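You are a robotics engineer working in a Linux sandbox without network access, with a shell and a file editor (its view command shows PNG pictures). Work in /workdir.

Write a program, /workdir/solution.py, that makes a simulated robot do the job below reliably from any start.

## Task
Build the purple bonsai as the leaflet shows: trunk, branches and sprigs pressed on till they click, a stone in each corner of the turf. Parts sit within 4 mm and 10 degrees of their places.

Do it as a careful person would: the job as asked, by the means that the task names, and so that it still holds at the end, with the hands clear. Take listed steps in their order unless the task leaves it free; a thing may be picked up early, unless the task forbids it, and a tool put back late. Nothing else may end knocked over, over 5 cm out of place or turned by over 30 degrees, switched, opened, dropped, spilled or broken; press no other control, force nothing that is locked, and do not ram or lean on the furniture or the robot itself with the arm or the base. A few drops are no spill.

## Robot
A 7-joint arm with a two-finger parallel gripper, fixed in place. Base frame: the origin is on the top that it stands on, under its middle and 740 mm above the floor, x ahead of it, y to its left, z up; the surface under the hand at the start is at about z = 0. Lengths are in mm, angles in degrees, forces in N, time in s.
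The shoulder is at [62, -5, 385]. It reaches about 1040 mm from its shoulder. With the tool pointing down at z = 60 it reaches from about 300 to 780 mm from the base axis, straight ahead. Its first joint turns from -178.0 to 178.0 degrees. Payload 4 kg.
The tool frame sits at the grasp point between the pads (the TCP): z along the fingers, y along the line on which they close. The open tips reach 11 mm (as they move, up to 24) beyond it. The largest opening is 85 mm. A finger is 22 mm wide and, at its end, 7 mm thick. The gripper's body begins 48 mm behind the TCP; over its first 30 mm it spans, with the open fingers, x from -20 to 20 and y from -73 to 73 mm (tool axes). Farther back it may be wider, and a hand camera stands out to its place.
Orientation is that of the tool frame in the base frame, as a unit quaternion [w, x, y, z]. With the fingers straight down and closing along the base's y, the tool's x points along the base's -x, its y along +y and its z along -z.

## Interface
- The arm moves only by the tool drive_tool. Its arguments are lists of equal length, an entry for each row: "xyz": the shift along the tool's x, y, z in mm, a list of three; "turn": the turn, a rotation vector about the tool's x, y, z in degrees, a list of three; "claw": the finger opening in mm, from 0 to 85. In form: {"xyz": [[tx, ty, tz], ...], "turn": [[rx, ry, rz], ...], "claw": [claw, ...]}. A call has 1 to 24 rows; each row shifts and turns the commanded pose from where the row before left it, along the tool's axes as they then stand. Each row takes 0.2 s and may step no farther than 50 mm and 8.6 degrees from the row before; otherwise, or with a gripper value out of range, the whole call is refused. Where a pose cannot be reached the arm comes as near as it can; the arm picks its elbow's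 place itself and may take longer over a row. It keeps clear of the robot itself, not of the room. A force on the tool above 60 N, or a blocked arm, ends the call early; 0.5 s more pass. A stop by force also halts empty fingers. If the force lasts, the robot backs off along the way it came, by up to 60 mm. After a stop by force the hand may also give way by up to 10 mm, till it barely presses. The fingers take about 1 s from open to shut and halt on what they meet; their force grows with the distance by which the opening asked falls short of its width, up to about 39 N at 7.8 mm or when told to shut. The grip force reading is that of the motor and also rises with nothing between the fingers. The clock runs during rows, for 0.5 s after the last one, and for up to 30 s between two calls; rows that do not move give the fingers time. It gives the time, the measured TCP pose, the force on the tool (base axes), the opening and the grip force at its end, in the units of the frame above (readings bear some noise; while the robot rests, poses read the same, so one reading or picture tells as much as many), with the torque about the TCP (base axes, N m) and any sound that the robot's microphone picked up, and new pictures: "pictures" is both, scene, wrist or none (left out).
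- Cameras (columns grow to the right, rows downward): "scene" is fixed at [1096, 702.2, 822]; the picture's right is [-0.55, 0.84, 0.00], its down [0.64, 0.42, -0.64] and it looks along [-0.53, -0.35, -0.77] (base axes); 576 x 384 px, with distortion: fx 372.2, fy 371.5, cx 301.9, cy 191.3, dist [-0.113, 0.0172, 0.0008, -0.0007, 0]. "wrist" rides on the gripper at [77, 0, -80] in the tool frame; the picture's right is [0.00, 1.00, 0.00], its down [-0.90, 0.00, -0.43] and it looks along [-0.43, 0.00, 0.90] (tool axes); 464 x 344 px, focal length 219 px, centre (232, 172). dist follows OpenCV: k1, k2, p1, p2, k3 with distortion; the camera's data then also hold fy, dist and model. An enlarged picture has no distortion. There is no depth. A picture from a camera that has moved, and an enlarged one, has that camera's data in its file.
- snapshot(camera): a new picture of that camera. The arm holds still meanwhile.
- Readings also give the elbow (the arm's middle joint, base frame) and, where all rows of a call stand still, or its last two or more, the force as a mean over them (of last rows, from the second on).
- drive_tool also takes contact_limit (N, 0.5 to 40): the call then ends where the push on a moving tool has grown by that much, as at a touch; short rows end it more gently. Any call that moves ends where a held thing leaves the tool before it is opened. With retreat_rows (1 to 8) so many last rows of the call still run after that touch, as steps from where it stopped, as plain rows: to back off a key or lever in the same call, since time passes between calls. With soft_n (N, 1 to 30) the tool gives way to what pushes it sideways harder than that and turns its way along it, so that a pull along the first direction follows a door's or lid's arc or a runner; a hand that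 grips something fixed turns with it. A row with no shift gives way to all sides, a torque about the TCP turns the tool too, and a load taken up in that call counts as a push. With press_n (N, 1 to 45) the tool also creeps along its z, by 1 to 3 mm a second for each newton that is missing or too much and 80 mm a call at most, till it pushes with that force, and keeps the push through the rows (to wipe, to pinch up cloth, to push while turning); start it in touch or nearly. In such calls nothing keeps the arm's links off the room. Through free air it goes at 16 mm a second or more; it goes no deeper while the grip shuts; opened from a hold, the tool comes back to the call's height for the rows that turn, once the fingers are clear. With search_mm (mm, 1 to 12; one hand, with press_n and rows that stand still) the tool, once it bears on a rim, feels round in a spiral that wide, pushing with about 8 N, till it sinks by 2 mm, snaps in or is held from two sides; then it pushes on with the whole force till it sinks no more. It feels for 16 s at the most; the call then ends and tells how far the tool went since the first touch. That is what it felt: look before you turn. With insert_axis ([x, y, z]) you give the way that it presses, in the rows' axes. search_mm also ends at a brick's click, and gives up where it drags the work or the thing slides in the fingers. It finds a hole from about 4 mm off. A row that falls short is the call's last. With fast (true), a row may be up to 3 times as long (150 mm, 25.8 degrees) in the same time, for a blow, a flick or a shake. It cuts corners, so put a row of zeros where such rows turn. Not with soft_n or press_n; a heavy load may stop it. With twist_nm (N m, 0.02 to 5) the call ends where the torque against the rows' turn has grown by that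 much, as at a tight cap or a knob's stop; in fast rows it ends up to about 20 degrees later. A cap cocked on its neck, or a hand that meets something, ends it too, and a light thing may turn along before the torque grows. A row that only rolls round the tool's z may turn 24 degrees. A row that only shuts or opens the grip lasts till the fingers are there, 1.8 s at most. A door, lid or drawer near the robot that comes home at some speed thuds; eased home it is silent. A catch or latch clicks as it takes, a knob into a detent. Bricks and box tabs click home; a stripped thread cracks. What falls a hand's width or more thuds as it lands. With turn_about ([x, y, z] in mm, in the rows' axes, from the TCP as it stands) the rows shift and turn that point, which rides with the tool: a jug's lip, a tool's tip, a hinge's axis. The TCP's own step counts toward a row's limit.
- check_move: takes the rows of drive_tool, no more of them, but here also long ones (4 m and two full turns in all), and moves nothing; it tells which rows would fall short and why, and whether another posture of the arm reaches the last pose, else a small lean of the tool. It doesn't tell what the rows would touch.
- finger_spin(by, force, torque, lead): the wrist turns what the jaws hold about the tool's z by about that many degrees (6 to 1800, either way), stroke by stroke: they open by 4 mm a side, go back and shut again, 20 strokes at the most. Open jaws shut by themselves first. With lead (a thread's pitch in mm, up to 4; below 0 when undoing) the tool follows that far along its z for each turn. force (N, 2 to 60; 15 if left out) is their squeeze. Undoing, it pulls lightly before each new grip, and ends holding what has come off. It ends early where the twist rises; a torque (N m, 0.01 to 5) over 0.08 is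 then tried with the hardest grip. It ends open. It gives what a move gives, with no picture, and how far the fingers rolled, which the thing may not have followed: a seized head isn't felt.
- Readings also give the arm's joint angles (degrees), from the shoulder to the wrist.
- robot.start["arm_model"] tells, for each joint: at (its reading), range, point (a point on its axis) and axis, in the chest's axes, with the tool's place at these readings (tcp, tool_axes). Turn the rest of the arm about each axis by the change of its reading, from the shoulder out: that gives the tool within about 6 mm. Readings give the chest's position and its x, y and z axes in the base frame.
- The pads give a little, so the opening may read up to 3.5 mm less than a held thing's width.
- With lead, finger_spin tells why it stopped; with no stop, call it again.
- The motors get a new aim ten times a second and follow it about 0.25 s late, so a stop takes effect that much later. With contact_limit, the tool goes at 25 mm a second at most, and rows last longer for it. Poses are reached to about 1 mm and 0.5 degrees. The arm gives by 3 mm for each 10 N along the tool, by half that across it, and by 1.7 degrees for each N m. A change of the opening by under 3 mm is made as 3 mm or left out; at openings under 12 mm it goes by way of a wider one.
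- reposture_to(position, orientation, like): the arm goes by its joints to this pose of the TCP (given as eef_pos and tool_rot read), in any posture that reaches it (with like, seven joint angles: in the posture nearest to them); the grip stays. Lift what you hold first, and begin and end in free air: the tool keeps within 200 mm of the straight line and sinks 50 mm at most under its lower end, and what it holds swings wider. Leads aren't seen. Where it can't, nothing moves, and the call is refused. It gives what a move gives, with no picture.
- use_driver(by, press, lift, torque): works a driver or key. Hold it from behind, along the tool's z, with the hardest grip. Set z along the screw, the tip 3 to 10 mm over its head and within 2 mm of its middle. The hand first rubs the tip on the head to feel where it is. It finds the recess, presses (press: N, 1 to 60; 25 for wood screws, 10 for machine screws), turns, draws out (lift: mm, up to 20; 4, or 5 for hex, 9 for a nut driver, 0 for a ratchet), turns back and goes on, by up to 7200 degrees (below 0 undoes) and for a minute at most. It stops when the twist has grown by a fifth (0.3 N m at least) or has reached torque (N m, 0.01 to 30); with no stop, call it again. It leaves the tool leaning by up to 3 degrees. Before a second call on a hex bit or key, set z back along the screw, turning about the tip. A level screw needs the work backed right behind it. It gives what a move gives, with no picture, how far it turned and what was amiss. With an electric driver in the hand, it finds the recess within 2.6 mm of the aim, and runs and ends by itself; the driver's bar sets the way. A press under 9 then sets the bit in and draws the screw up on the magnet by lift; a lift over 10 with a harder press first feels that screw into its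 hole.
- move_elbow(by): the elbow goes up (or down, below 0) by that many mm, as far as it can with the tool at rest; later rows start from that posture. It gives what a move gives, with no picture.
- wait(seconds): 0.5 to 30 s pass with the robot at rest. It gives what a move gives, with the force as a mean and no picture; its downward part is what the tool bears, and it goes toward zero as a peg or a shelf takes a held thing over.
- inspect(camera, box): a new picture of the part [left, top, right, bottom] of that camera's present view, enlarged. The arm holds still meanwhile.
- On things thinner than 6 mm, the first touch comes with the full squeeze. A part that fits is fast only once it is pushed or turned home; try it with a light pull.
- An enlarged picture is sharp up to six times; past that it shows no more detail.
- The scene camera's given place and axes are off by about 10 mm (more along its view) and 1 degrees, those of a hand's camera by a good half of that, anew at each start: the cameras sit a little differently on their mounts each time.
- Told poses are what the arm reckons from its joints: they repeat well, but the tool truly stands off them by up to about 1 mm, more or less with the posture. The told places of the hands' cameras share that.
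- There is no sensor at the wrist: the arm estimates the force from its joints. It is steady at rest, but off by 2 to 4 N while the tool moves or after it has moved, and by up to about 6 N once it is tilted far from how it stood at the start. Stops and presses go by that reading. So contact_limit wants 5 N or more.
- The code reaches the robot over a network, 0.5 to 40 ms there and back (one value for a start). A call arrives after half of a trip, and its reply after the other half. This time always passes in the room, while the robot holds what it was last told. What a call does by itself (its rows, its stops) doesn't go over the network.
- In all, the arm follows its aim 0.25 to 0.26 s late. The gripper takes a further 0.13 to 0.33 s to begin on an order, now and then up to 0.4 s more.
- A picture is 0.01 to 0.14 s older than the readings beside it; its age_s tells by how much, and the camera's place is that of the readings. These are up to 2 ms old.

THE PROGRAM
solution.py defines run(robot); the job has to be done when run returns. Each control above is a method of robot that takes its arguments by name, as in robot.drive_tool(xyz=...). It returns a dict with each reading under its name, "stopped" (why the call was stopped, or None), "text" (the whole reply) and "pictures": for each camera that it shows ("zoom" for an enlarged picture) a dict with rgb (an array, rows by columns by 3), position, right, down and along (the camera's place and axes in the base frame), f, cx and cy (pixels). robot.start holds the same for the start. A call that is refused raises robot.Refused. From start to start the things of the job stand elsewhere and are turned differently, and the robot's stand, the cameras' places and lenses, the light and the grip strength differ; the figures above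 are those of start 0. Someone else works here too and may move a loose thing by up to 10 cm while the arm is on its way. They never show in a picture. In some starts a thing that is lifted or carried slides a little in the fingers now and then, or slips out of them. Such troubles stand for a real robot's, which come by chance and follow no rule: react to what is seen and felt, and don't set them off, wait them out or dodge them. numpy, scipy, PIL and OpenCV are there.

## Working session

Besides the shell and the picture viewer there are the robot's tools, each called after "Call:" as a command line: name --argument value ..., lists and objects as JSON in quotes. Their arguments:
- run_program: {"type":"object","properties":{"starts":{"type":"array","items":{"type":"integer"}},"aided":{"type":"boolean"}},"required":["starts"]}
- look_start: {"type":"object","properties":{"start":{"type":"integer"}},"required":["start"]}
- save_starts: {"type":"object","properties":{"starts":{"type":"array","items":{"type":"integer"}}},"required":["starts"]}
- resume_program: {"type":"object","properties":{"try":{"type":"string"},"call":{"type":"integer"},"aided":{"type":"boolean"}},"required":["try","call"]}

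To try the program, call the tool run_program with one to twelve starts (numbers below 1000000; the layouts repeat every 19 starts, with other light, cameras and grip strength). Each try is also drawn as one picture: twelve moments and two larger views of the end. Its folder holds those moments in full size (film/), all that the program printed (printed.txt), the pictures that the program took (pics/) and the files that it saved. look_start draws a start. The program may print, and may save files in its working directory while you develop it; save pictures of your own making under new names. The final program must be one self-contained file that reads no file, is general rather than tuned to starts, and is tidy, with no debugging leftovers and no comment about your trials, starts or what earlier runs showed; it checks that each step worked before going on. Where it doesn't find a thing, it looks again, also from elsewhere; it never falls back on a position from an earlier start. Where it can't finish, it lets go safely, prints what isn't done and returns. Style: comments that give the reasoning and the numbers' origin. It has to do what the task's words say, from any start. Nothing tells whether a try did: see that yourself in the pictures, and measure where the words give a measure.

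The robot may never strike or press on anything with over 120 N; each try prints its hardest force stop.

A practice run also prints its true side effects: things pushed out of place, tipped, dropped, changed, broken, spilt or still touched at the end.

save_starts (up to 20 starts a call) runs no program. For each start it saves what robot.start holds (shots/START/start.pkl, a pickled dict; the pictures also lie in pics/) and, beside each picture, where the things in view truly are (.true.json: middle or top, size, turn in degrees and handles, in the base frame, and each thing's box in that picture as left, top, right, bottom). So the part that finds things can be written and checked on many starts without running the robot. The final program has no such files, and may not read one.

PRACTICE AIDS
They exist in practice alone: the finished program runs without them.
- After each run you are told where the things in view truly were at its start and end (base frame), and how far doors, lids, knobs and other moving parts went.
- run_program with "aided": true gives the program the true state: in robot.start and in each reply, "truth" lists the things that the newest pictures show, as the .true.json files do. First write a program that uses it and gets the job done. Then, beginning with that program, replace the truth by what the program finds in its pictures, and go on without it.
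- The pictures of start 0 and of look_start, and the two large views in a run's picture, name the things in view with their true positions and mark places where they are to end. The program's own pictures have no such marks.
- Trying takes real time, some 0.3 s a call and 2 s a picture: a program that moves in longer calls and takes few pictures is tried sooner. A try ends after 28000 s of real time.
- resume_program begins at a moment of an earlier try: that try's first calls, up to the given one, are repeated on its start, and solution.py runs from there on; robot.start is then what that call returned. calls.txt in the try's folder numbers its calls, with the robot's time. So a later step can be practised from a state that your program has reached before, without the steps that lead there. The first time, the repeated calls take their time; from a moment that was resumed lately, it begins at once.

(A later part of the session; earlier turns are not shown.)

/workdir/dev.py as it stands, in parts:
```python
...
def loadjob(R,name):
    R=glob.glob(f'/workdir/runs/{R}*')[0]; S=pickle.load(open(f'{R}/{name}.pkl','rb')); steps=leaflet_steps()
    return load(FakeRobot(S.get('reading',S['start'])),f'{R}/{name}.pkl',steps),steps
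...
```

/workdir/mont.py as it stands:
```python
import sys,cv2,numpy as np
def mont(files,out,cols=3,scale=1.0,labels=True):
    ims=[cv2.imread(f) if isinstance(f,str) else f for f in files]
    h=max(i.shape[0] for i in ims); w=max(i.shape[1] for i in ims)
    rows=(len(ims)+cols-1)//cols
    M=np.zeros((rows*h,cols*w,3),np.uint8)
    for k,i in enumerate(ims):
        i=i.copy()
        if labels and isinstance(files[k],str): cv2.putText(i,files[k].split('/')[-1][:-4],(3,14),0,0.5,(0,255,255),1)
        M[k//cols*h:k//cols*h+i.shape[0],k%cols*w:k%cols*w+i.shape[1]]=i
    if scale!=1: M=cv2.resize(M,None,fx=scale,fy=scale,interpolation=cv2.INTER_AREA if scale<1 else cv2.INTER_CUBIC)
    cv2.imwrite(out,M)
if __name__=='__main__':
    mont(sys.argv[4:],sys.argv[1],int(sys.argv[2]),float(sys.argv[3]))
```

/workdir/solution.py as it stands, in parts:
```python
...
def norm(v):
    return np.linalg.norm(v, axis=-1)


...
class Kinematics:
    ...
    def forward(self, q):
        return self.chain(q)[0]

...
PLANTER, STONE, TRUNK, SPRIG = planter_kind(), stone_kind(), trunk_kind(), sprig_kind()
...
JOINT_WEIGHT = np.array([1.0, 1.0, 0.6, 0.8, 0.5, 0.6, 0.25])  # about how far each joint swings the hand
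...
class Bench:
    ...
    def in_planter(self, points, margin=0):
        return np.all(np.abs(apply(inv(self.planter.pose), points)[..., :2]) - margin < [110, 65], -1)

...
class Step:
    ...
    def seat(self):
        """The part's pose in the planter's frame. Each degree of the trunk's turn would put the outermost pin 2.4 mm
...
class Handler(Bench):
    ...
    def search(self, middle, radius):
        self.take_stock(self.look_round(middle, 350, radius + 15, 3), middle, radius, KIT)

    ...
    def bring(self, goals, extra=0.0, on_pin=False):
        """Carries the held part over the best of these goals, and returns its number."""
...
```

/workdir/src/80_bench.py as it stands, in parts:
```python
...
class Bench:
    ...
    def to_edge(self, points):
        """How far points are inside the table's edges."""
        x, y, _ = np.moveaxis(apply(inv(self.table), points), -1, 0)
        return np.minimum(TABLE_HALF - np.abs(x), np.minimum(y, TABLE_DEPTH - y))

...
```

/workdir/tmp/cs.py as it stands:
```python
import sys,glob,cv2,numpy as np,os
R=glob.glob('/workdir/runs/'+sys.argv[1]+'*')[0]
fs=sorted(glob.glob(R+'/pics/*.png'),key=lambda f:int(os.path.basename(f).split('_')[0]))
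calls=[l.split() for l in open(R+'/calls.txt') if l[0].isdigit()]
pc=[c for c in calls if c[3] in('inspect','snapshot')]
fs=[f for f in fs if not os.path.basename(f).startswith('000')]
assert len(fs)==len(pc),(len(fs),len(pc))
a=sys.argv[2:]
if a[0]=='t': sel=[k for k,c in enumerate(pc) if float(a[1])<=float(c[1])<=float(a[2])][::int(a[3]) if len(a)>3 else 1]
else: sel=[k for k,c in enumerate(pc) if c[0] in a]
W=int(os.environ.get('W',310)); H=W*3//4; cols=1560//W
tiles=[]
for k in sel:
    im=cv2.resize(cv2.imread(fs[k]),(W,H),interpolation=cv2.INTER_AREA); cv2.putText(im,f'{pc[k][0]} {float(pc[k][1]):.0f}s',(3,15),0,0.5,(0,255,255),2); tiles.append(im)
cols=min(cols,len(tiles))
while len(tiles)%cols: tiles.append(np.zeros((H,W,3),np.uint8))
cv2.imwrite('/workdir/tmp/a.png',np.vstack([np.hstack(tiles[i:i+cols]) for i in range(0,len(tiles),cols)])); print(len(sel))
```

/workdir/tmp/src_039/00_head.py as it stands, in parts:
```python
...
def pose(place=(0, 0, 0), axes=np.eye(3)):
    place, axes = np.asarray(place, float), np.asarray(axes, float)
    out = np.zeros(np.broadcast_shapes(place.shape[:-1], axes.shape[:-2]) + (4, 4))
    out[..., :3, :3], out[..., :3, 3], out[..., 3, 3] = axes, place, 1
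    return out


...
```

View /workdir/tmp/a.png

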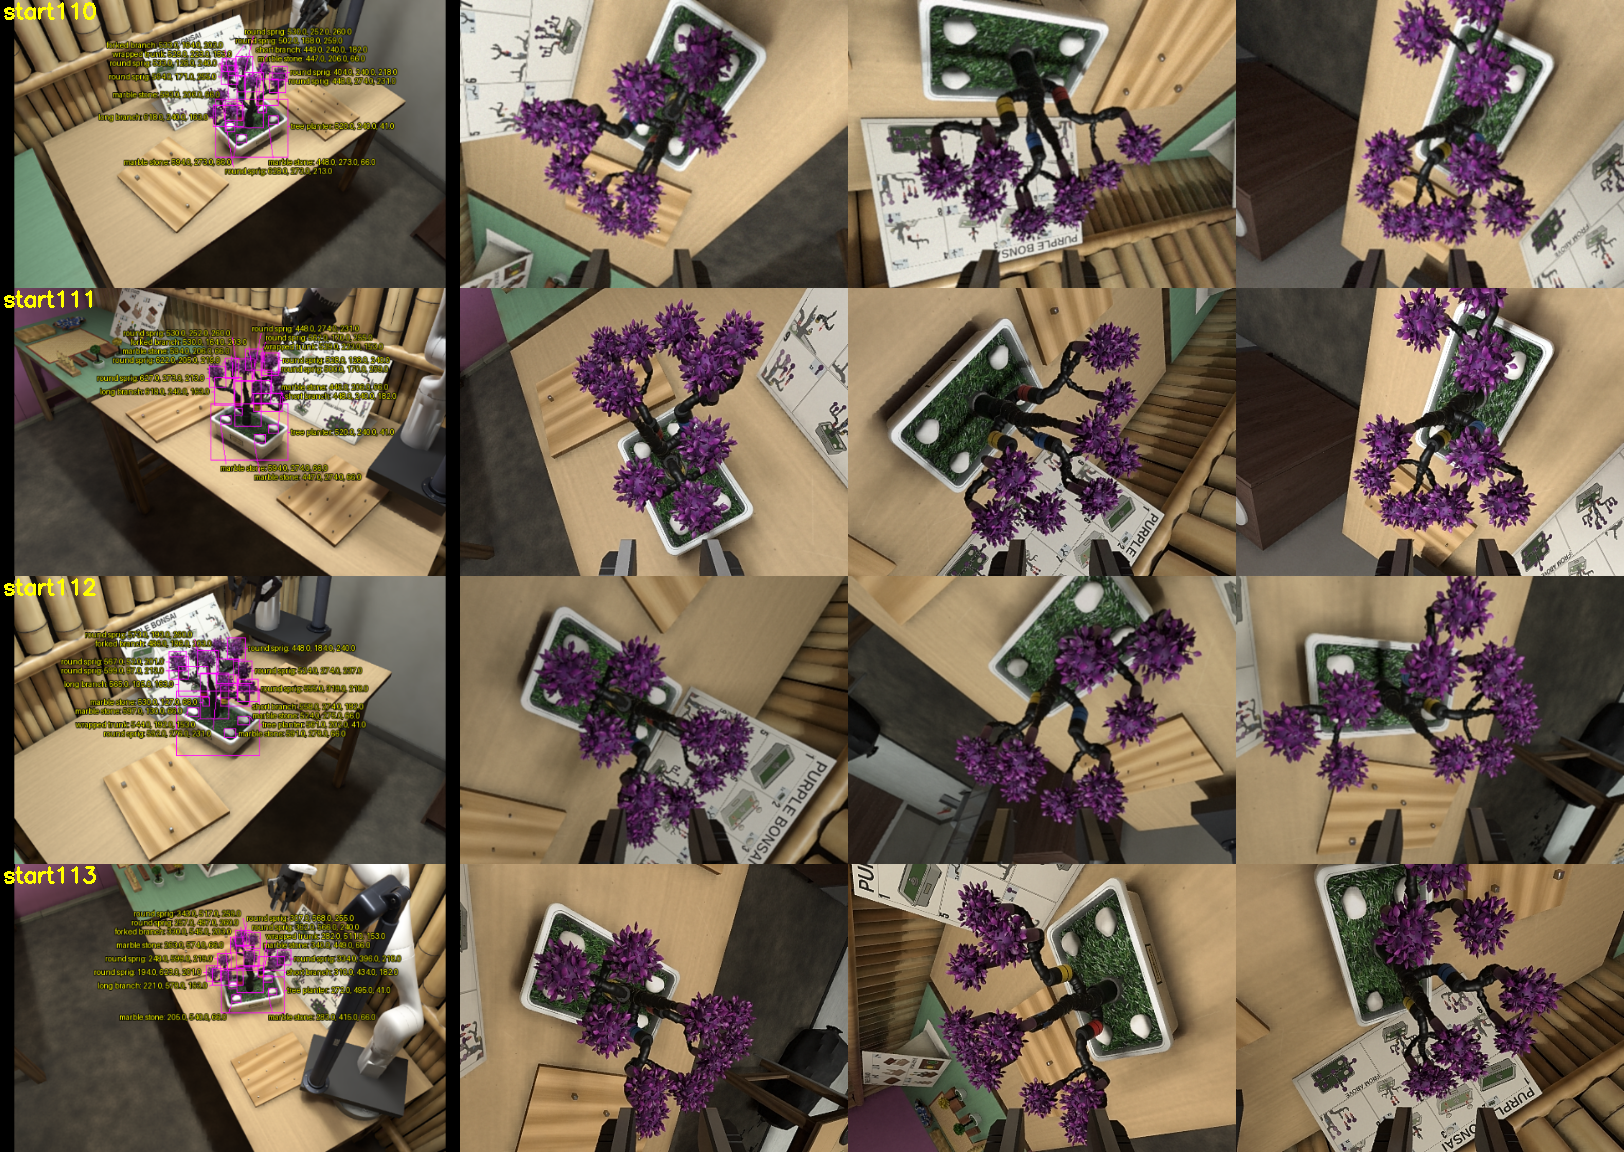

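Call:
run_program --starts '[114,115,116]'

```text
start 114: the program ran to its end; ended at 1944 s after 1228 calls; force stops 0; side effects: none; picture: runs/050_start114/film.png
truly, at the start (base frame, mm): tree planter middle [520.0, 240.0, 41.0], turned 180.0 degrees; marble stone middle [475.0, 112.0, 10.0], turned 51.0 degrees; marble stone middle [510.0, 390.0, 10.0], turned -35.0 degrees; marble stone middle [563.0, 132.0, 10.0], turned 49.0 degrees; marble stone middle [377.0, 359.0, 10.0], turned -33.0 degrees; wrapped trunk middle [884.0, 372.0, 45.0], turned -109.0 degrees; long branch middle [885.0, 226.0, 50.0], turned -174.0 degrees; short branch middle [598.0, 395.0, 26.0], turned -100.0 degrees; forked branch middle [732.0, 135.0, 23.0], turned 127.0 degrees; round sprig middle [43.0, 350.0, 21.0], turned 30.0 degrees; round sprig middle [343.0, 189.0, 21.0], turned 171.0 degrees; round sprig middle [76.0, 444.0, 21.0], turned -176.0 degrees; round sprig middle [358.0, 291.0, 21.0], turned -80.0 degrees; round sprig middle [220.0, 317.0, 44.0], turned 180.0 degrees; round sprig middle [379.0, 436.0, 21.0], turned -139.0 degrees; round sprig middle [263.0, 455.0, 21.0], turned 144.0 degrees
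truly, at the end (base frame, mm): tree planter middle [520.0, 240.0, 41.0], turned -180.0 degrees; marble stone middle [447.0, 274.0, 66.0], turned 177.0 degrees; marble stone middle [596.0, 273.0, 66.0], turned 178.0 degrees; marble stone middle [447.0, 206.0, 66.0], turned 179.0 degrees; marble stone middle [593.0, 206.0, 66.0], turned 179.0 degrees; wrapped trunk middle [529.0, 223.0, 153.0], turned 180.0 degrees; long branch middle [618.0, 239.0, 163.0], turned 179.0 degrees; short branch middle [449.0, 240.0, 182.0], turned -180.0 degrees; forked branch middle [533.0, 164.0, 203.0], turned 180.0 degrees; round sprig middle [404.0, 240.0, 218.0], turned 60.0 degrees; round sprig middle [446.0, 206.0, 237.0], turned 47.0 degrees; round sprig middle [670.0, 239.0, 201.0], turned 167.0 degrees; round sprig middle [502.0, 168.0, 259.0], turned 47.0 degrees; round sprig middle [533.0, 126.0, 240.0], turned 32.0 degrees; round sprig middle [564.0, 172.0, 255.0], turned -170.0 degrees; round sprig middle [622.0, 205.0, 219.0], turned -153.0 degrees
The bonsai is built.

start 115: the program ran to its end; ended at 2124 s after 1278 calls; force stops 0; side effects: none; picture: runs/050_start115/film.png
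truly, at the start (base frame, mm): tree planter middle [526.0, 234.0, 41.0], turned -179.0 degrees; marble stone middle [490.0, 119.0, 10.0], turned 29.0 degrees; marble stone middle [502.0, 381.0, 10.0], turned -132.0 degrees; marble stone middle [358.0, 325.0, 10.0], turned -63.0 degrees; marble stone middle [403.0, 111.0, 10.0], turned -3.0 degrees; wrapped trunk middle [986.0, 291.0, 40.0], turned -41.0 degrees; long branch middle [850.0, 266.0, 50.0], turned -166.0 degrees; short branch middle [680.0, 279.0, 21.0], turned 80.0 degrees; forked branch middle [798.0, 74.0, 23.0], turned 108.0 degrees; round sprig middle [198.0, 257.0, 35.0], turned 123.0 degrees; round sprig middle [56.0, 392.0, 21.0], turned 46.0 degrees; round sprig middle [362.0, 261.0, 21.0], turned -165.0 degrees; round sprig middle [240.0, 466.0, 21.0], turned 37.0 degrees; round sprig middle [430.0, 352.0, 21.0], turned -150.0 degrees; round sprig middle [271.0, 243.0, 35.0], turned 149.0 degrees; round sprig middle [359.0, 426.0, 21.0], turned 111.0 degrees
truly, at the end (base frame, mm): tree planter middle [526.0, 235.0, 41.0], turned -179.0 degrees; marble stone middle [454.0, 199.0, 66.0], turned -177.0 degrees; marble stone middle [600.0, 270.0, 66.0], turned -178.0 degrees; marble stone middle [601.0, 203.0, 66.0], turned -177.0 degrees; marble stone middle [452.0, 267.0, 66.0], turned -175.0 degrees; wrapped trunk middle [535.0, 218.0, 153.0], turned -180.0 degrees; long branch middle [624.0, 236.0, 163.0], turned -178.0 degrees; short branch middle [455.0, 233.0, 182.0], turned -178.0 degrees; forked branch middle [540.0, 159.0, 203.0], turned -178.0 degrees; round sprig middle [536.0, 247.0, 260.0], turned -120.0 degrees; round sprig middle [453.0, 267.0, 231.0], turned -176.0 degrees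; round sprig middle [632.0, 270.0, 213.0], turned -171.0 degrees; round sprig middle [571.0, 168.0, 255.0], turned 178.0 degrees; round sprig middle [676.0, 238.0, 201.0], turned -172.0 degrees; round sprig middle [509.0, 162.0, 259.0], turned -176.0 degrees; round sprig middle [629.0, 202.0, 219.0], turned -159.0 degrees
The bonsai is built.

start 116: the program ran to its end; ended at 3169 s after 1763 calls; force stops 0; side effects: tree short on the floor; picture: runs/050_start116/film.png
truly, at the start (base frame, mm): tree planter middle [526.0, 242.0, 41.0], turned -178.0 degrees; marble stone middle [486.0, 99.0, 10.0], turned -130.0 degrees; marble stone middle [434.0, 369.0, 10.0], turned -76.0 degrees; marble stone middle [585.0, 423.0, 10.0], turned 152.0 degrees; marble stone middle [654.0, 403.0, 10.0], turned 111.0 degrees; wrapped trunk middle [976.0, 302.0, 43.0], turned -33.0 degrees; long branch middle [869.0, 257.0, 50.0], turned -168.0 degrees; short branch middle [823.0, 359.0, 49.0], turned -168.0 degrees; forked branch middle [846.0, 130.0, 33.0], turned -70.0 degrees; round sprig middle [286.0, 101.0, 21.0], turned 56.0 degrees; round sprig middle [503.0, 400.0, 21.0], turned -137.0 degrees; round sprig middle [364.0, 199.0, 21.0], turned -147.0 degrees; round sprig middle [237.0, 210.0, 35.0], turned 59.0 degrees; round sprig middle [68.0, 440.0, 21.0], turned -58.0 degrees; round sprig middle [194.0, 466.0, 21.0], turned -13.0 degrees; round sprig middle [339.0, 402.0, 21.0], turned 84.0 degrees
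truly, at the end (base frame, mm): tree planter middle [526.0, 242.0, 41.0], turned -178.0 degrees; marble stone middle [450.0, 274.0, 66.0], turned 179.0 degrees; marble stone middle [601.0, 211.0, 66.0], turned 178.0 degrees; marble stone middle [600.0, 278.0, 66.0], turned 178.0 degrees; marble stone middle [454.0, 206.0, 66.0], turned -177.0 degrees; wrapped trunk middle [534.0, 225.0, 153.0], turned 179.0 degrees; long branch middle [623.0, 242.0, 163.0], turned -180.0 degrees; short branch middle [890.0, 1041.0, -719.0], turned 79.0 degrees; forked branch middle [539.0, 167.0, 203.0], turned -179.0 degrees; round sprig middle [540.0, 128.0, 240.0], turned 44.0 degrees; round sprig middle [536.0, 254.0, 260.0], turned -124.0 degrees; round sprig middle [508.0, 169.0, 259.0], turned -178.0 degrees; round sprig middle [237.0, 210.0, 35.0], turned 59.0 degrees; round sprig middle [-23.0, 428.0, 21.0], turned -62.0 degrees; round sprig middle [633.0, 276.0, 213.0], turned 40.0 degrees; round sprig middle [569.0, 175.0, 255.0], turned -171.0 degrees
Not done: short branch, sprig 1 on the short branch, sprig 2 on the short branch, sprig 3 on the short branch
```

```bash
cd /workdir; W=195 python tmp/cs.py 050_start116 t 400 760
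```

```text
37
```

View /workdir/tmp/a.png

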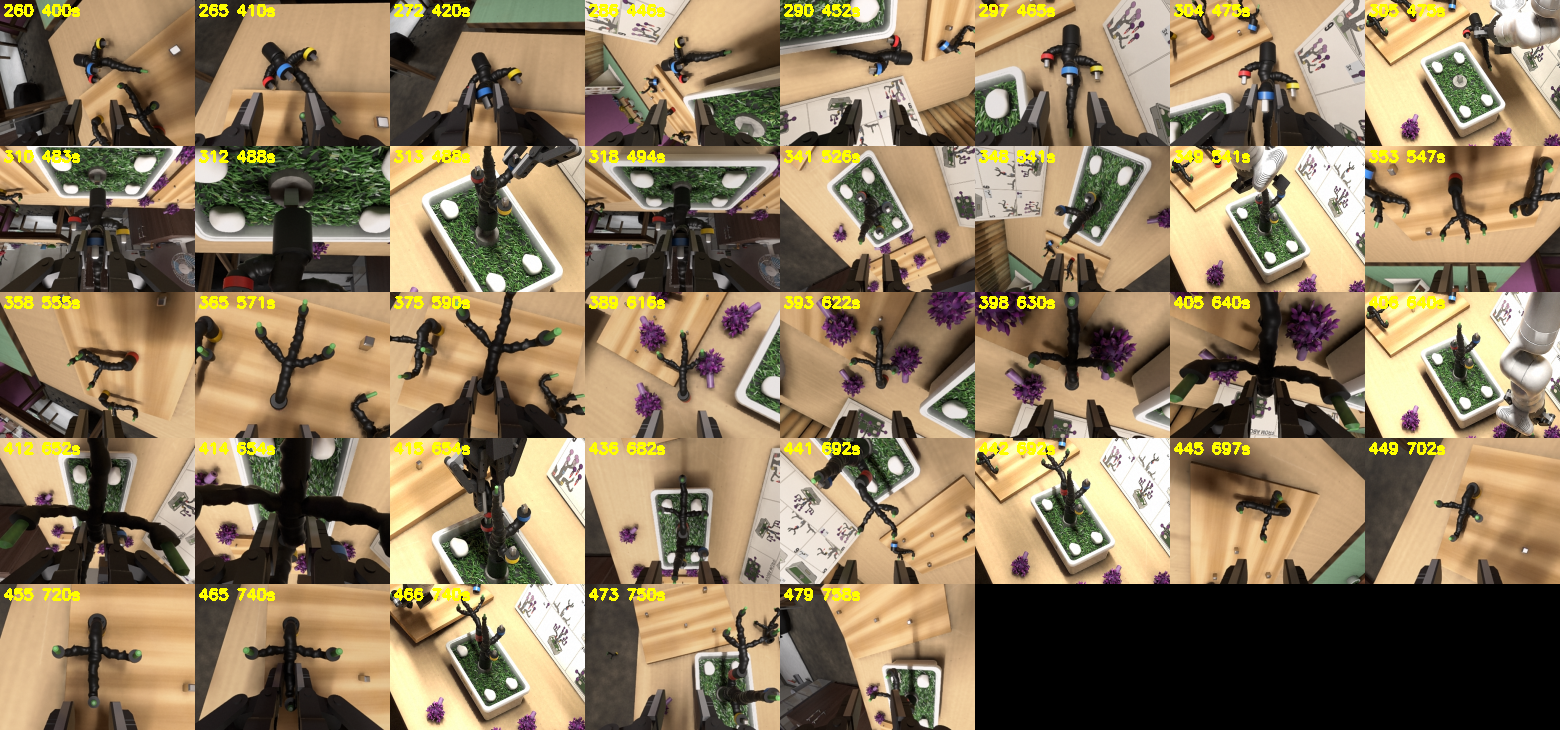

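```bash
cd /workdir && sed -n 449,481p runs/050_start116/calls.txt | tr '\n' ';'; echo; W=520 python tmp/cs.py 050_start116 455 465 466 473 479; cat > exp/x_show.py <<'EOF'
import numpy as np
def run(robot):
    r = robot.start
    print({k: (np.round(v, 2).tolist() if not isinstance(v, (str, dict, type(None))) else v) for k, v in r.items() if k not in ("pictures", "arm_model", "truth")})
    robot.snapshot(camera="wrist"); robot.snapshot(camera="scene")
EOF
```

```text
449 701.9 s inspect;450 714.1 s drive_tool;451 715.0 s reposture_to;452 717.3 s reposture_to;453 719.4 s reposture_to;454 720.4 s wait;455 720.4 s inspect;456 722.0 s drive_tool;457 724.3 s drive_tool;458 725.4 s drive_tool;459 726.4 s wait;460 731.0 s drive_tool;461 735.5 s drive_tool;462 736.9 s drive_tool;463 738.6 s drive_tool;464 739.6 s wait;465 739.6 s inspect;466 739.7 s inspect;467 742.7 s reposture_to;468 744.9 s reposture_to;469 746.0 s wait;470 747.2 s drive_tool;471 748.5 s reposture_to;472 749.5 s wait;473 749.5 s inspect;474 751.4 s reposture_to;475 753.3 s reposture_to;476 755.2 s reposture_to;477 756.6 s reposture_to;478 757.6 s wait;479 757.6 s inspect;480 759.9 s reposture_to;481 762.0 s reposture_to;
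5
```

View /workdir/tmp/a.png

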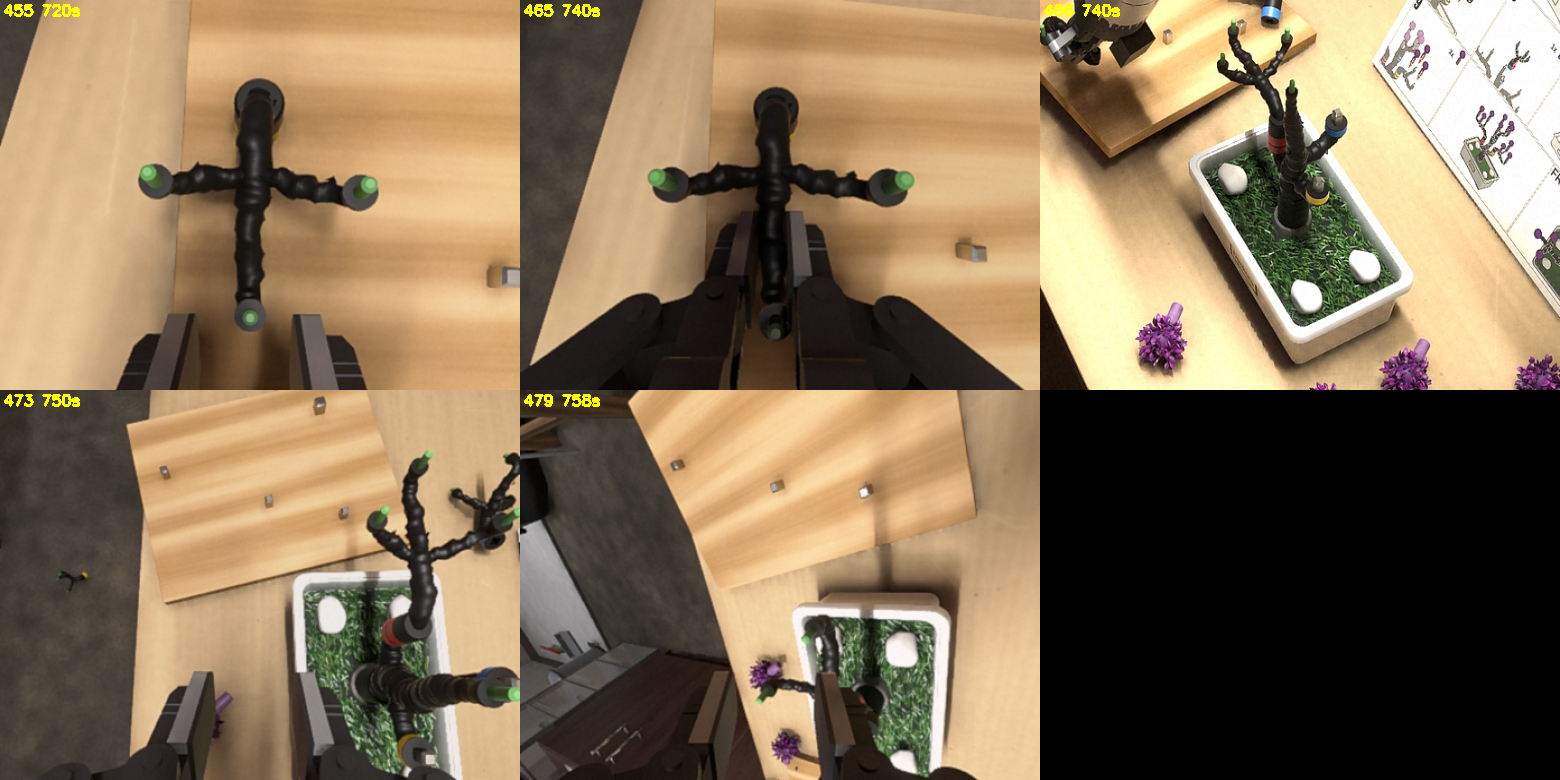

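```bash
cd /workdir && cp exp/x_show.py solution.py
```

```text
(no output)
```

Call:
resume_program --try "050_start116" --call 467

```text
start 116: the program ran to its end; ended at 744 s after 2 calls; force stops 0; side effects: tree short is still touched; picture: runs/051_start116/film.png
truly, at the start (base frame, mm): tree planter middle [526.0, 242.0, 41.0], turned -178.0 degrees; marble stone middle [486.0, 99.0, 10.0], turned -130.0 degrees; marble stone middle [434.0, 369.0, 10.0], turned -76.0 degrees; marble stone middle [585.0, 423.0, 10.0], turned 152.0 degrees; marble stone middle [654.0, 403.0, 10.0], turned 111.0 degrees; wrapped trunk middle [976.0, 302.0, 43.0], turned -33.0 degrees; long branch middle [869.0, 257.0, 50.0], turned -168.0 degrees; short branch middle [823.0, 359.0, 49.0], turned -168.0 degrees; forked branch middle [846.0, 130.0, 33.0], turned -70.0 degrees; round sprig middle [286.0, 101.0, 21.0], turned 56.0 degrees; round sprig middle [503.0, 400.0, 21.0], turned -137.0 degrees; round sprig middle [364.0, 199.0, 21.0], turned -147.0 degrees; round sprig middle [237.0, 210.0, 35.0], turned 59.0 degrees; round sprig middle [68.0, 440.0, 21.0], turned -58.0 degrees; round sprig middle [194.0, 466.0, 21.0], turned -13.0 degrees; round sprig middle [339.0, 402.0, 21.0], turned 84.0 degrees
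truly, at the end (base frame, mm): tree planter middle [526.0, 242.0, 41.0], turned -178.0 degrees; marble stone middle [450.0, 274.0, 66.0], turned 179.0 degrees; marble stone middle [600.0, 278.0, 66.0], turned 178.0 degrees; marble stone middle [454.0, 206.0, 66.0], turned -178.0 degrees; wrapped trunk middle [535.0, 225.0, 153.0], turned 179.0 degrees; long branch middle [623.0, 242.0, 163.0], turned 180.0 degrees; short branch middle [749.0, 356.0, 166.0], turned -177.0 degrees; forked branch middle [801.0, 143.0, 33.0], turned -75.0 degrees; round sprig middle [286.0, 101.0, 21.0], turned 56.0 degrees; round sprig middle [503.0, 400.0, 21.0], turned -137.0 degrees; round sprig middle [364.0, 199.0, 21.0], turned -147.0 degrees; round sprig middle [237.0, 210.0, 35.0], turned 59.0 degrees; round sprig middle [68.0, 440.0, 21.0], turned -58.0 degrees; round sprig middle [194.0, 466.0, 21.0], turned -13.0 degrees; round sprig middle [339.0, 402.0, 21.0], turned 84.0 degrees; round sprig middle [84.0, 336.0, 21.0], turned -147.0 degrees
{'stopped': None, 'text': 't: 743.8\neef_pos: [720.2, 359.3, 181.0]\ntool_rot: [0.007, 0.954, 0.073, 0.29]\nft_force: [2.3, 0.4, -1.4]\nmoment: [-0.15, 0.1, 0.18]\ngrip_width: 10.8\ngripper_force: 35.6\njoint angles: [35.3, 55.5, -0.4, 70.4, 37.3, 30.1, -55.4]\nelbow: [345.8, 196.0, 623.0]\nchest position: [-0.1, -0.1, 384.8]\nchest axes: [[1.0, 0.0, 0.0], [0.0, 1.0, 0.0], [0.0, 0.0, 1.0]]', 't': 743.8, 'eef_pos': [720.2, 359.3, 181.0], 'tool_rot': [0.01, 0.95, 0.07, 0.29], 'ft_force': [2.3, 0.4, -1.4], 'moment': [-0.15, 0.1, 0.18], 'grip_width': 10.8, 'gripper_force': 35.6, 'joint angles': [35.3, 55.5, -0.4, 70.4, 37.3, 30.1, -55.4], 'elbow': [345.8, 196.0, 623.0], 'chest position': [-0.1, -0.1, 384.8], 'chest axes': [[1.0, 0.0, 0.0],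 [0.0, 1.0, 0.0], [0.0, 0.0, 1.0]]}
```

Call:
resume_program --try "050_start116" --call 468

```text
start 116: the program ran to its end; ended at 746 s after 2 calls; force stops 0; side effects: tree short is still touched; picture: runs/052_start116/film.png
truly, at the start (base frame, mm): tree planter middle [526.0, 242.0, 41.0], turned -178.0 degrees; marble stone middle [486.0, 99.0, 10.0], turned -130.0 degrees; marble stone middle [434.0, 369.0, 10.0], turned -76.0 degrees; marble stone middle [585.0, 423.0, 10.0], turned 152.0 degrees; marble stone middle [654.0, 403.0, 10.0], turned 111.0 degrees; wrapped trunk middle [976.0, 302.0, 43.0], turned -33.0 degrees; long branch middle [869.0, 257.0, 50.0], turned -168.0 degrees; short branch middle [823.0, 359.0, 49.0], turned -168.0 degrees; forked branch middle [846.0, 130.0, 33.0], turned -70.0 degrees; round sprig middle [286.0, 101.0, 21.0], turned 56.0 degrees; round sprig middle [503.0, 400.0, 21.0], turned -137.0 degrees; round sprig middle [364.0, 199.0, 21.0], turned -147.0 degrees; round sprig middle [237.0, 210.0, 35.0], turned 59.0 degrees; round sprig middle [68.0, 440.0, 21.0], turned -58.0 degrees; round sprig middle [194.0, 466.0, 21.0], turned -13.0 degrees; round sprig middle [339.0, 402.0, 21.0], turned 84.0 degrees
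truly, at the end (base frame, mm): tree planter middle [526.0, 242.0, 41.0], turned -178.0 degrees; marble stone middle [450.0, 274.0, 66.0], turned 179.0 degrees; marble stone middle [601.0, 210.0, 66.0], turned 178.0 degrees; marble stone middle [600.0, 278.0, 66.0], turned 178.0 degrees; marble stone middle [454.0, 206.0, 66.0], turned -178.0 degrees; wrapped trunk middle [535.0, 225.0, 153.0], turned 179.0 degrees; long branch middle [623.0, 242.0, 163.0], turned 180.0 degrees; short branch middle [662.0, 340.0, 242.0], turned 179.0 degrees; forked branch middle [801.0, 143.0, 33.0], turned -75.0 degrees; round sprig middle [286.0, 101.0, 21.0], turned 56.0 degrees; round sprig middle [503.0, 400.0, 21.0], turned -137.0 degrees; round sprig middle [364.0, 199.0, 21.0], turned -147.0 degrees; round sprig middle [237.0, 210.0, 35.0], turned 59.0 degrees; round sprig middle [68.0, 440.0, 21.0], turned -58.0 degrees; round sprig middle [194.0, 466.0, 21.0], turned -13.0 degrees; round sprig middle [339.0, 402.0, 21.0], turned 84.0 degrees
{'stopped': None, 'text': 't: 745.9\neef_pos: [631.6, 344.9, 255.2]\ntool_rot: [-0.001, 0.944, 0.038, 0.328]\nft_force: [2.6, -0.3, 1.7]\nmoment: [0.04, 0.53, 0.2]\ngrip_width: 10.8\ngripper_force: 35.6\njoint angles: [41.4, 40.2, -0.1, 91.2, 55.5, 28.3, -82.3]\nelbow: [266.8, 176.0, 706.0]\nchest position: [-0.1, -0.1, 384.8]\nchest axes: [[1.0, 0.0, 0.0], [0.0, 1.0, 0.0], [0.0, 0.0, 1.0]]', 't': 745.9, 'eef_pos': [631.6, 344.9, 255.2], 'tool_rot': [-0.0, 0.94, 0.04, 0.33], 'ft_force': [2.6, -0.3, 1.7], 'moment': [0.04, 0.53, 0.2], 'grip_width': 10.8, 'gripper_force': 35.6, 'joint angles': [41.4, 40.2, -0.1, 91.2, 55.5, 28.3, -82.3], 'elbow': [266.8, 176.0, 706.0], 'chest position': [-0.1, -0.1, 384.8], 'chest axes': [[1.0, 0.0, 0.0],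 [0.0, 1.0, 0.0], [0.0, 0.0, 1.0]]}
```

```bash
cd /workdir && cp exp/final_049.py solution.py
```

```text
(no output)
```

```bash
cd /workdir && cmp solution.py exp/final_049.py; grep -n "TABLE_HALF *,\|TABLE_HALF =\|TABLE_DEPTH =" src/*.py | head -3; cat > tmp/t62.py <<'EOF'
import glob,re,ast,numpy as np
out=[]
for f in sorted(glob.glob('/workdir/runs/0[2-4]*/log.txt')):
    L=open(f).read().splitlines(); step=''; pos=None; stock=[]
    for i,l in enumerate(L):
        if '=====' in l: step=l.split('=====')[1].strip()
        m=re.search(r'-> t\d+ (\[[^\]]+\])',l)
        if m: pos=np.array(ast.literal_eval(m.group(1))); call=l.split()[1]
        if 'TROUBLE' in l and ('left the tool' in l or 'slipped out' in l):
            if any('FORCED' in x for x in L[max(i-25,0):i]): continue
            kind='sprig' if step.startswith('sprig') else step[:5]
            found=None
            for x in L[i:i+150]:
                if ' stock ' in x:
                    try: items=ast.literal_eval(x[x.index('['):x.rindex(']')+1])
                    except Exception: continue
                    c=[np.array(t[1:4]) for t in items if t[0].strip()==kind.strip()]
                    if c: found=min(c,key=lambda p:np.linalg.norm((p-pos)[:2]))
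                    break
            out.append((kind,pos[2],None if found is None else np.linalg.norm((found-pos)[:2]),f.split('/')[3],None if found is None else (found-pos)[:2].round(), found is not None and found[2]))
for k in ('stone','trunk','long ','short','forke','sprig'):
    print(k,[ '%.0f:%s'%(h,'-' if d is None else '%.0f'%d) for kk,h,d,*_ in sorted(out,key=lambda r:r[1]) if kk==k])
EOF
python tmp/t62.py
```

```text
src/70_find.py:59:TABLE_HALF, TABLE_DEPTH = 640.0, 700.0
stone []
trunk ['60:47', '92:12', '125:30', '174:77']
long  ['61:42', '69:45', '74:39', '76:35', '99:40', '144:31', '156:57', '160:185']
short ['48:67', '84:43', '84:53', '88:38', '124:30', '134:-', '162:41', '168:23', '212:1', '221:51']
forke ['74:40', '75:46', '87:45', '129:27', '146:50', '180:132', '184:133', '281:99', '293:112', '309:164']
sprig ['78:85', '87:60', '89:68', '104:65', '104:68', '109:92', '217:113', '219:108', '246:69', '260:177', '282:110', '284:160']
```

```bash
cd /workdir && cat > tmp/t63.py <<'EOF'
import sys; sys.path.insert(0,'/workdir')
from dev import *
import re,ast,os
from scipy.stats import norm as N
rows=[]
for f in sorted(glob.glob('/workdir/runs/0[34]*/bench.pkl')):
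    run=f.split('/')[3]
    if run[:3] in('043','044','045'): continue
    try: job,steps=loadjob(run,'bench')
    except Exception as e: continue
    L=open(os.path.dirname(f)+'/log.txt').read().splitlines(); step=''; pos=None; held=False
    for l in L:
        if '=====' in l: step=l.split('=====')[1].strip()
        if ' bring ' in l: held=True
        if 'line up' in l or 'laid down' in l or 'TROUBLE' in l: held=False
        m=re.search(r'-> t\d+ (\[[^\]]+\])',l)
        if m:
            new=np.array(ast.literal_eval(m.group(1)))
            if held and 'reposture_to' in l:
                p=np.linspace(pos,new,6); e=job.to_edge(p); rows.append((run,'sprig' if step.startswith('sprig') else step[:5],N.cdf(-e/(20+0.3*p[:,2])).mean(),e.mean(),p[:,2].mean()))
            pos=new
print(len({r[0] for r in rows}),'runs',len(rows),'hops; mean P(off) %.3f'%np.mean([r[2] for r in rows]))
for k in sorted({r[1] for r in rows}):
    a=np.array([r[2:] for r in rows if r[1]==k]); print(k,len(a),'P %.3f'%a[:,0].mean(),'share %.2f'%(a[:,0].sum()/sum(r[2] for r in rows)),'edge',np.percentile(a[:,1],[10,50,90]).round(),'h',np.percentile(a[:,2],[10,50,90]).round())
a=np.array([r[2:] for r in rows])
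for lo,hi in ((0,100),(100,180),(180,260),(260,340),(340,900)):
    s=(a[:,2]>=lo)&(a[:,2]<hi); print('h',lo,hi,s.sum(),'P %.3f'%a[s,0].mean(),'share %.2f'%(a[s,0].sum()/a[:,0].sum()),'edge',np.percentile(a[s,1],[10,50,90]).round())
print('planter to edge',sorted({int(loadjob(r,'bench')[0].to_edge(loadjob(r,'bench')[0].planter.pose[:3,3])) for r in {r[0] for r in rows}}))
EOF
python tmp/t63.py; sed -n 1,60p dev.py
```

```text
44 runs 4083 hops; mean P(off) 0.029
forke 365 P 0.011 share 0.03 edge [159. 281. 325.] h [113. 219. 310.]
long  340 P 0.014 share 0.04 edge [139. 232. 315.] h [106. 183. 290.]
short 381 P 0.021 share 0.07 edge [129. 220. 316.] h [113. 194. 297.]
sprig 2055 P 0.041 share 0.71 edge [104. 212. 314.] h [ 96. 246. 373.]
stone 579 P 0.010 share 0.05 edge [125. 225. 320.] h [102. 137. 169.]
trunk 363 P 0.035 share 0.11 edge [116. 224. 317.] h [142. 209. 292.]
h 0 100 347 P 0.019 share 0.05 edge [ 85. 178. 315.]
h 100 180 1526 P 0.019 share 0.25 edge [102. 206. 317.]
h 180 260 900 P 0.030 share 0.22 edge [127. 221. 310.]
h 260 340 899 P 0.034 share 0.25 edge [151. 245. 323.]
h 340 900 411 P 0.065 share 0.22 edge [153. 247. 316.]
planter to edge [234, 238, 244, 246, 247, 248, 249, 250, 251, 252, 253, 254, 255, 256, 260, 263, 264, 266, 271, 276, 277, 278, 285, 287, 291, 301, 302]
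# offline helpers
import sys,os,glob,pickle,json,time
src=''.join(open(f).read() for f in sorted(glob.glob(os.environ.get('SRC','/workdir/src')+'/*.py')))
exec(compile(src,'src','exec'),globals())
from mont import mont
np.set_printoptions(precision=2,suppress=True,linewidth=170)
def logview(p,mount=None,bias=0):
    if p['cam']=='scene': return View(p,Body(Shape([]),np.eye(4)))
    tool=shifted(told_camera(p)@inv(NOMINAL_MOUNT),-np.asarray(bias))
    return View(p,hand_body(p['grip']),tool,NOMINAL_MOUNT if mount is None else mount)
def draw(view,bodies,k=1,gamma=0.7,fitted=True):
    keep=view.pose,view.tool
    if fitted and hasattr(view,'fitted'):
        if not view.fixed: view.tool=view.fitted@inv(view.pose)@view.tool
        view.pose=view.fitted
    im=(255*(np.minimum(view.rgb[...,::-1],255)/255)**gamma).astype(np.uint8)
    im=cv2.resize(im,None,fx=k,fy=k,interpolation=cv2.INTER_CUBIC)
    o=outline(view,bodies,3)
    if o is not None:
        for u in view.project(o['point'])[0]:
            u=(u+.5)*k-.5; im[int(round(u[1])),int(round(u[0]))]=(255,255,0)
            if k>1: im[int(round(u[1])),int(round(u[0]))-1]=(255,255,0)
    view.pose,view.tool=keep
    return im
def six(M,N=None): 
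    N=NOMINAL_MOUNT if N is None else N
    return np.r_[M[:3,3]-N[:3,3],rotvec(M[:3,:3]@N[:3,:3].T)]
def baviews(R,tags):
    ba=pickle.load(open('/workdir/tmp/ba.pkl','rb'))[R]
    L=[p for p in pickle.load(open(f'/workdir/runs/{R}/log.pkl','rb')) if p['cam']=='wrist']
    V=[]
    for p,C in zip(L,ba['cams']):
        if p['tag'] in tags: V.append(View(p,hand_body(p['grip']),C@inv(ba['mount']),ba['mount']))
    return V
def shapefit(make,theta,sigma,sets,reaches,extra=None,hand=hand_body,view_play=ARM_PLAY,verbose=True):
    """sets: list of (body,views[,others]); joint GN over theta, body poses, view jitter + dilation"""
    theta=np.array(theta,float); t0=theta.copy(); nt=len(theta); sigma=np.broadcast_to(sigma,theta.shape)
    allv=[v for s in sets for v in s[1]]; cam0={id(v):(v.pose,v.tool) for v in allv}; jit={id(v):np.zeros(7) for v in allv}
    for reach in reaches:
        shape=make(theta); alts=[make(theta+0.05*np.eye(nt)[k]) for k in range(nt)]
        N=nt+6*len(sets)+7*len(allv); H=np.zeros((N,N)); g=np.zeros(N)
        H[range(nt),range(nt)]=sigma**-2.; g[:nt]=(t0-theta)/sigma**2
        if extra:
            e0=extra(theta); E=np.array([(extra(theta+0.05*np.eye(nt)[k])-e0)/0.05 for k in range(nt)]).T; H[:nt,:nt]+=E.T@E; g[:nt]-=E.T@e0
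        c=nt+6*len(sets); errs=[]
        for si,s in enumerate(sets):
            b=s[0]; b.shape=shape; sl=slice(nt+6*si,nt+6*si+6); H[sl,sl]+=np.diag(b.play**-2.)
            for v in s[1]:
                pl=np.r_[view_play,0.4]; H[c:c+7,c:c+7]+=np.diag(pl**-2.); g[c:c+7]-=jit[id(v)]/pl**2
                o=measure_outline(v,[b]+(list(s[2]) if len(s)>2 else []),reach)
                if o is not None:
                    o={k:x[o['body']==0] for k,x in o.items()}; T=b.placed(v); eye=apply(inv(T),v.pose[:3,3]); n=len(o['offset'])
                    def pts(sh):
                        P=[p[1] for p in sh.pieces(eye)]; st=np.cumsum([0]+[len(p) for p in P])[o['piece']]; P=np.vstack(P)
                        return P[st+o['corners'][:,0]]*(1-o['share'][:,None])+P[st+o['corners'][:,1]]*o['share'][:,None]
                    if n:
                        p0=pts(shape); pull=o['pull']@T[:3,:3]; J=np.zeros((n,N))
                        for k in range(nt): J[:,k]=np.sum((pts(alts[k])-p0)*pull,1)/0.05
                        J[:,sl]=twist_rows(o,slice(None),T[:3,3],v.tool[:3,:3] if b.held else np.eye(3))
                        if not b.held: J[:,c:c+6]=-twist_rows(o,slice(None),v.pose[:3,3])
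```

```bash
cd /workdir && cat > tmp/t64.py <<'EOF'
import sys; sys.path.insert(0,'/workdir')
import dev
from dev import *
import os
from scipy.stats import norm as N
B={}
for f in sorted(glob.glob('/workdir/runs/0[34]*/held17.pkl')):
    r=f.split('/')[3]
    if r[:3] not in ('043','044','045','048') and os.path.exists(os.path.dirname(f)+'/held4.pkl'): B[int(r.split('start')[1])%19]=r
real=dev.find_route
def score(job,start,route):
    q=np.vstack([np.linspace(a,b,int(np.abs(b-a)@JOINT_WEIGHT/3)+2)[1:] for a,b in zip([start]+route,route)])
    p=job.kin.forward(q)[:,:3,3]
    return len(p),N.cdf(-job.to_edge(p)/(20+0.3*p[:,2])).sum(),job.in_planter(p,50).sum()
for n in sorted(B):
    for k in (4,5,6,7,8,10,12,14,16,17):
        try: job,steps=loadjob(B[n],'held%d'%k)
        except Exception as e: continue
        step=[s for s in steps if s not in job.built][0]
        if job.held is None or job.held.kind is not step.kind: continue
        def both(kin,ob,start,goal,opening,load,allowed):
            t=time.process_time(); r=real(kin,ob,start,goal,opening,load,allowed); t0=time.process_time()-t
            if r:
                ends=kin.forward(np.array([start,goal]))[:,:3,3]
                room=lambda p: job.to_edge(p)-np.minimum(70+0.6*p[:,2],240)
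                strict=lambda p: room(p)>np.minimum(0,(room(ends)-25+0.15*norm((p[:,None]-ends)[...,:2])).min(1))
                t=time.process_time(); s=real(kin,ob,start,goal,opening,load,strict); t1=time.process_time()-t
                print(n,k,int(s is not None),*np.round(score(job,start,r),2),*np.round(score(job,start,s or r),2),round(t0,1),round(t1,1),flush=True)
            return r
        dev.find_route=both; job.arm.follow=lambda r: None
        try: job.bring(job.planter.pose@step.seat@step.ways,2*step.ways[:,2,3],step.kind is SPRIG)
        except Exception as e: print('#',n,k,repr(e),flush=True)
EOF
(OMP_NUM_THREADS=1 nice -n 19 python tmp/t64.py > tmp/t64.txt 2>&1 &); sleep 45; cat tmp/t64.txt; cmp solution.py exp/final_049.py && echo same
```

```text
0 4 1 81.0 2.32 17.0 82.0 0.27 17.0 0.2 0.2
0 5 1 76.0 1.45 50.0 99.0 0.19 93.0 2.4 1.7
0 6 1 69.0 8.89 23.0 50.0 2.54 17.0 0.3 0.6
0 7 1 56.0 0.11 15.0 56.0 0.11 15.0 0.3 0.3
0 8 1 67.0 2.58 41.0 65.0 0.17 15.0 0.4 1.0
0 10 1 57.0 0.04 10.0 57.0 0.04 10.0 0.3 0.3
0 12 0 111.0 10.23 13.0 111.0 10.23 13.0 1.3 4.3
same
```

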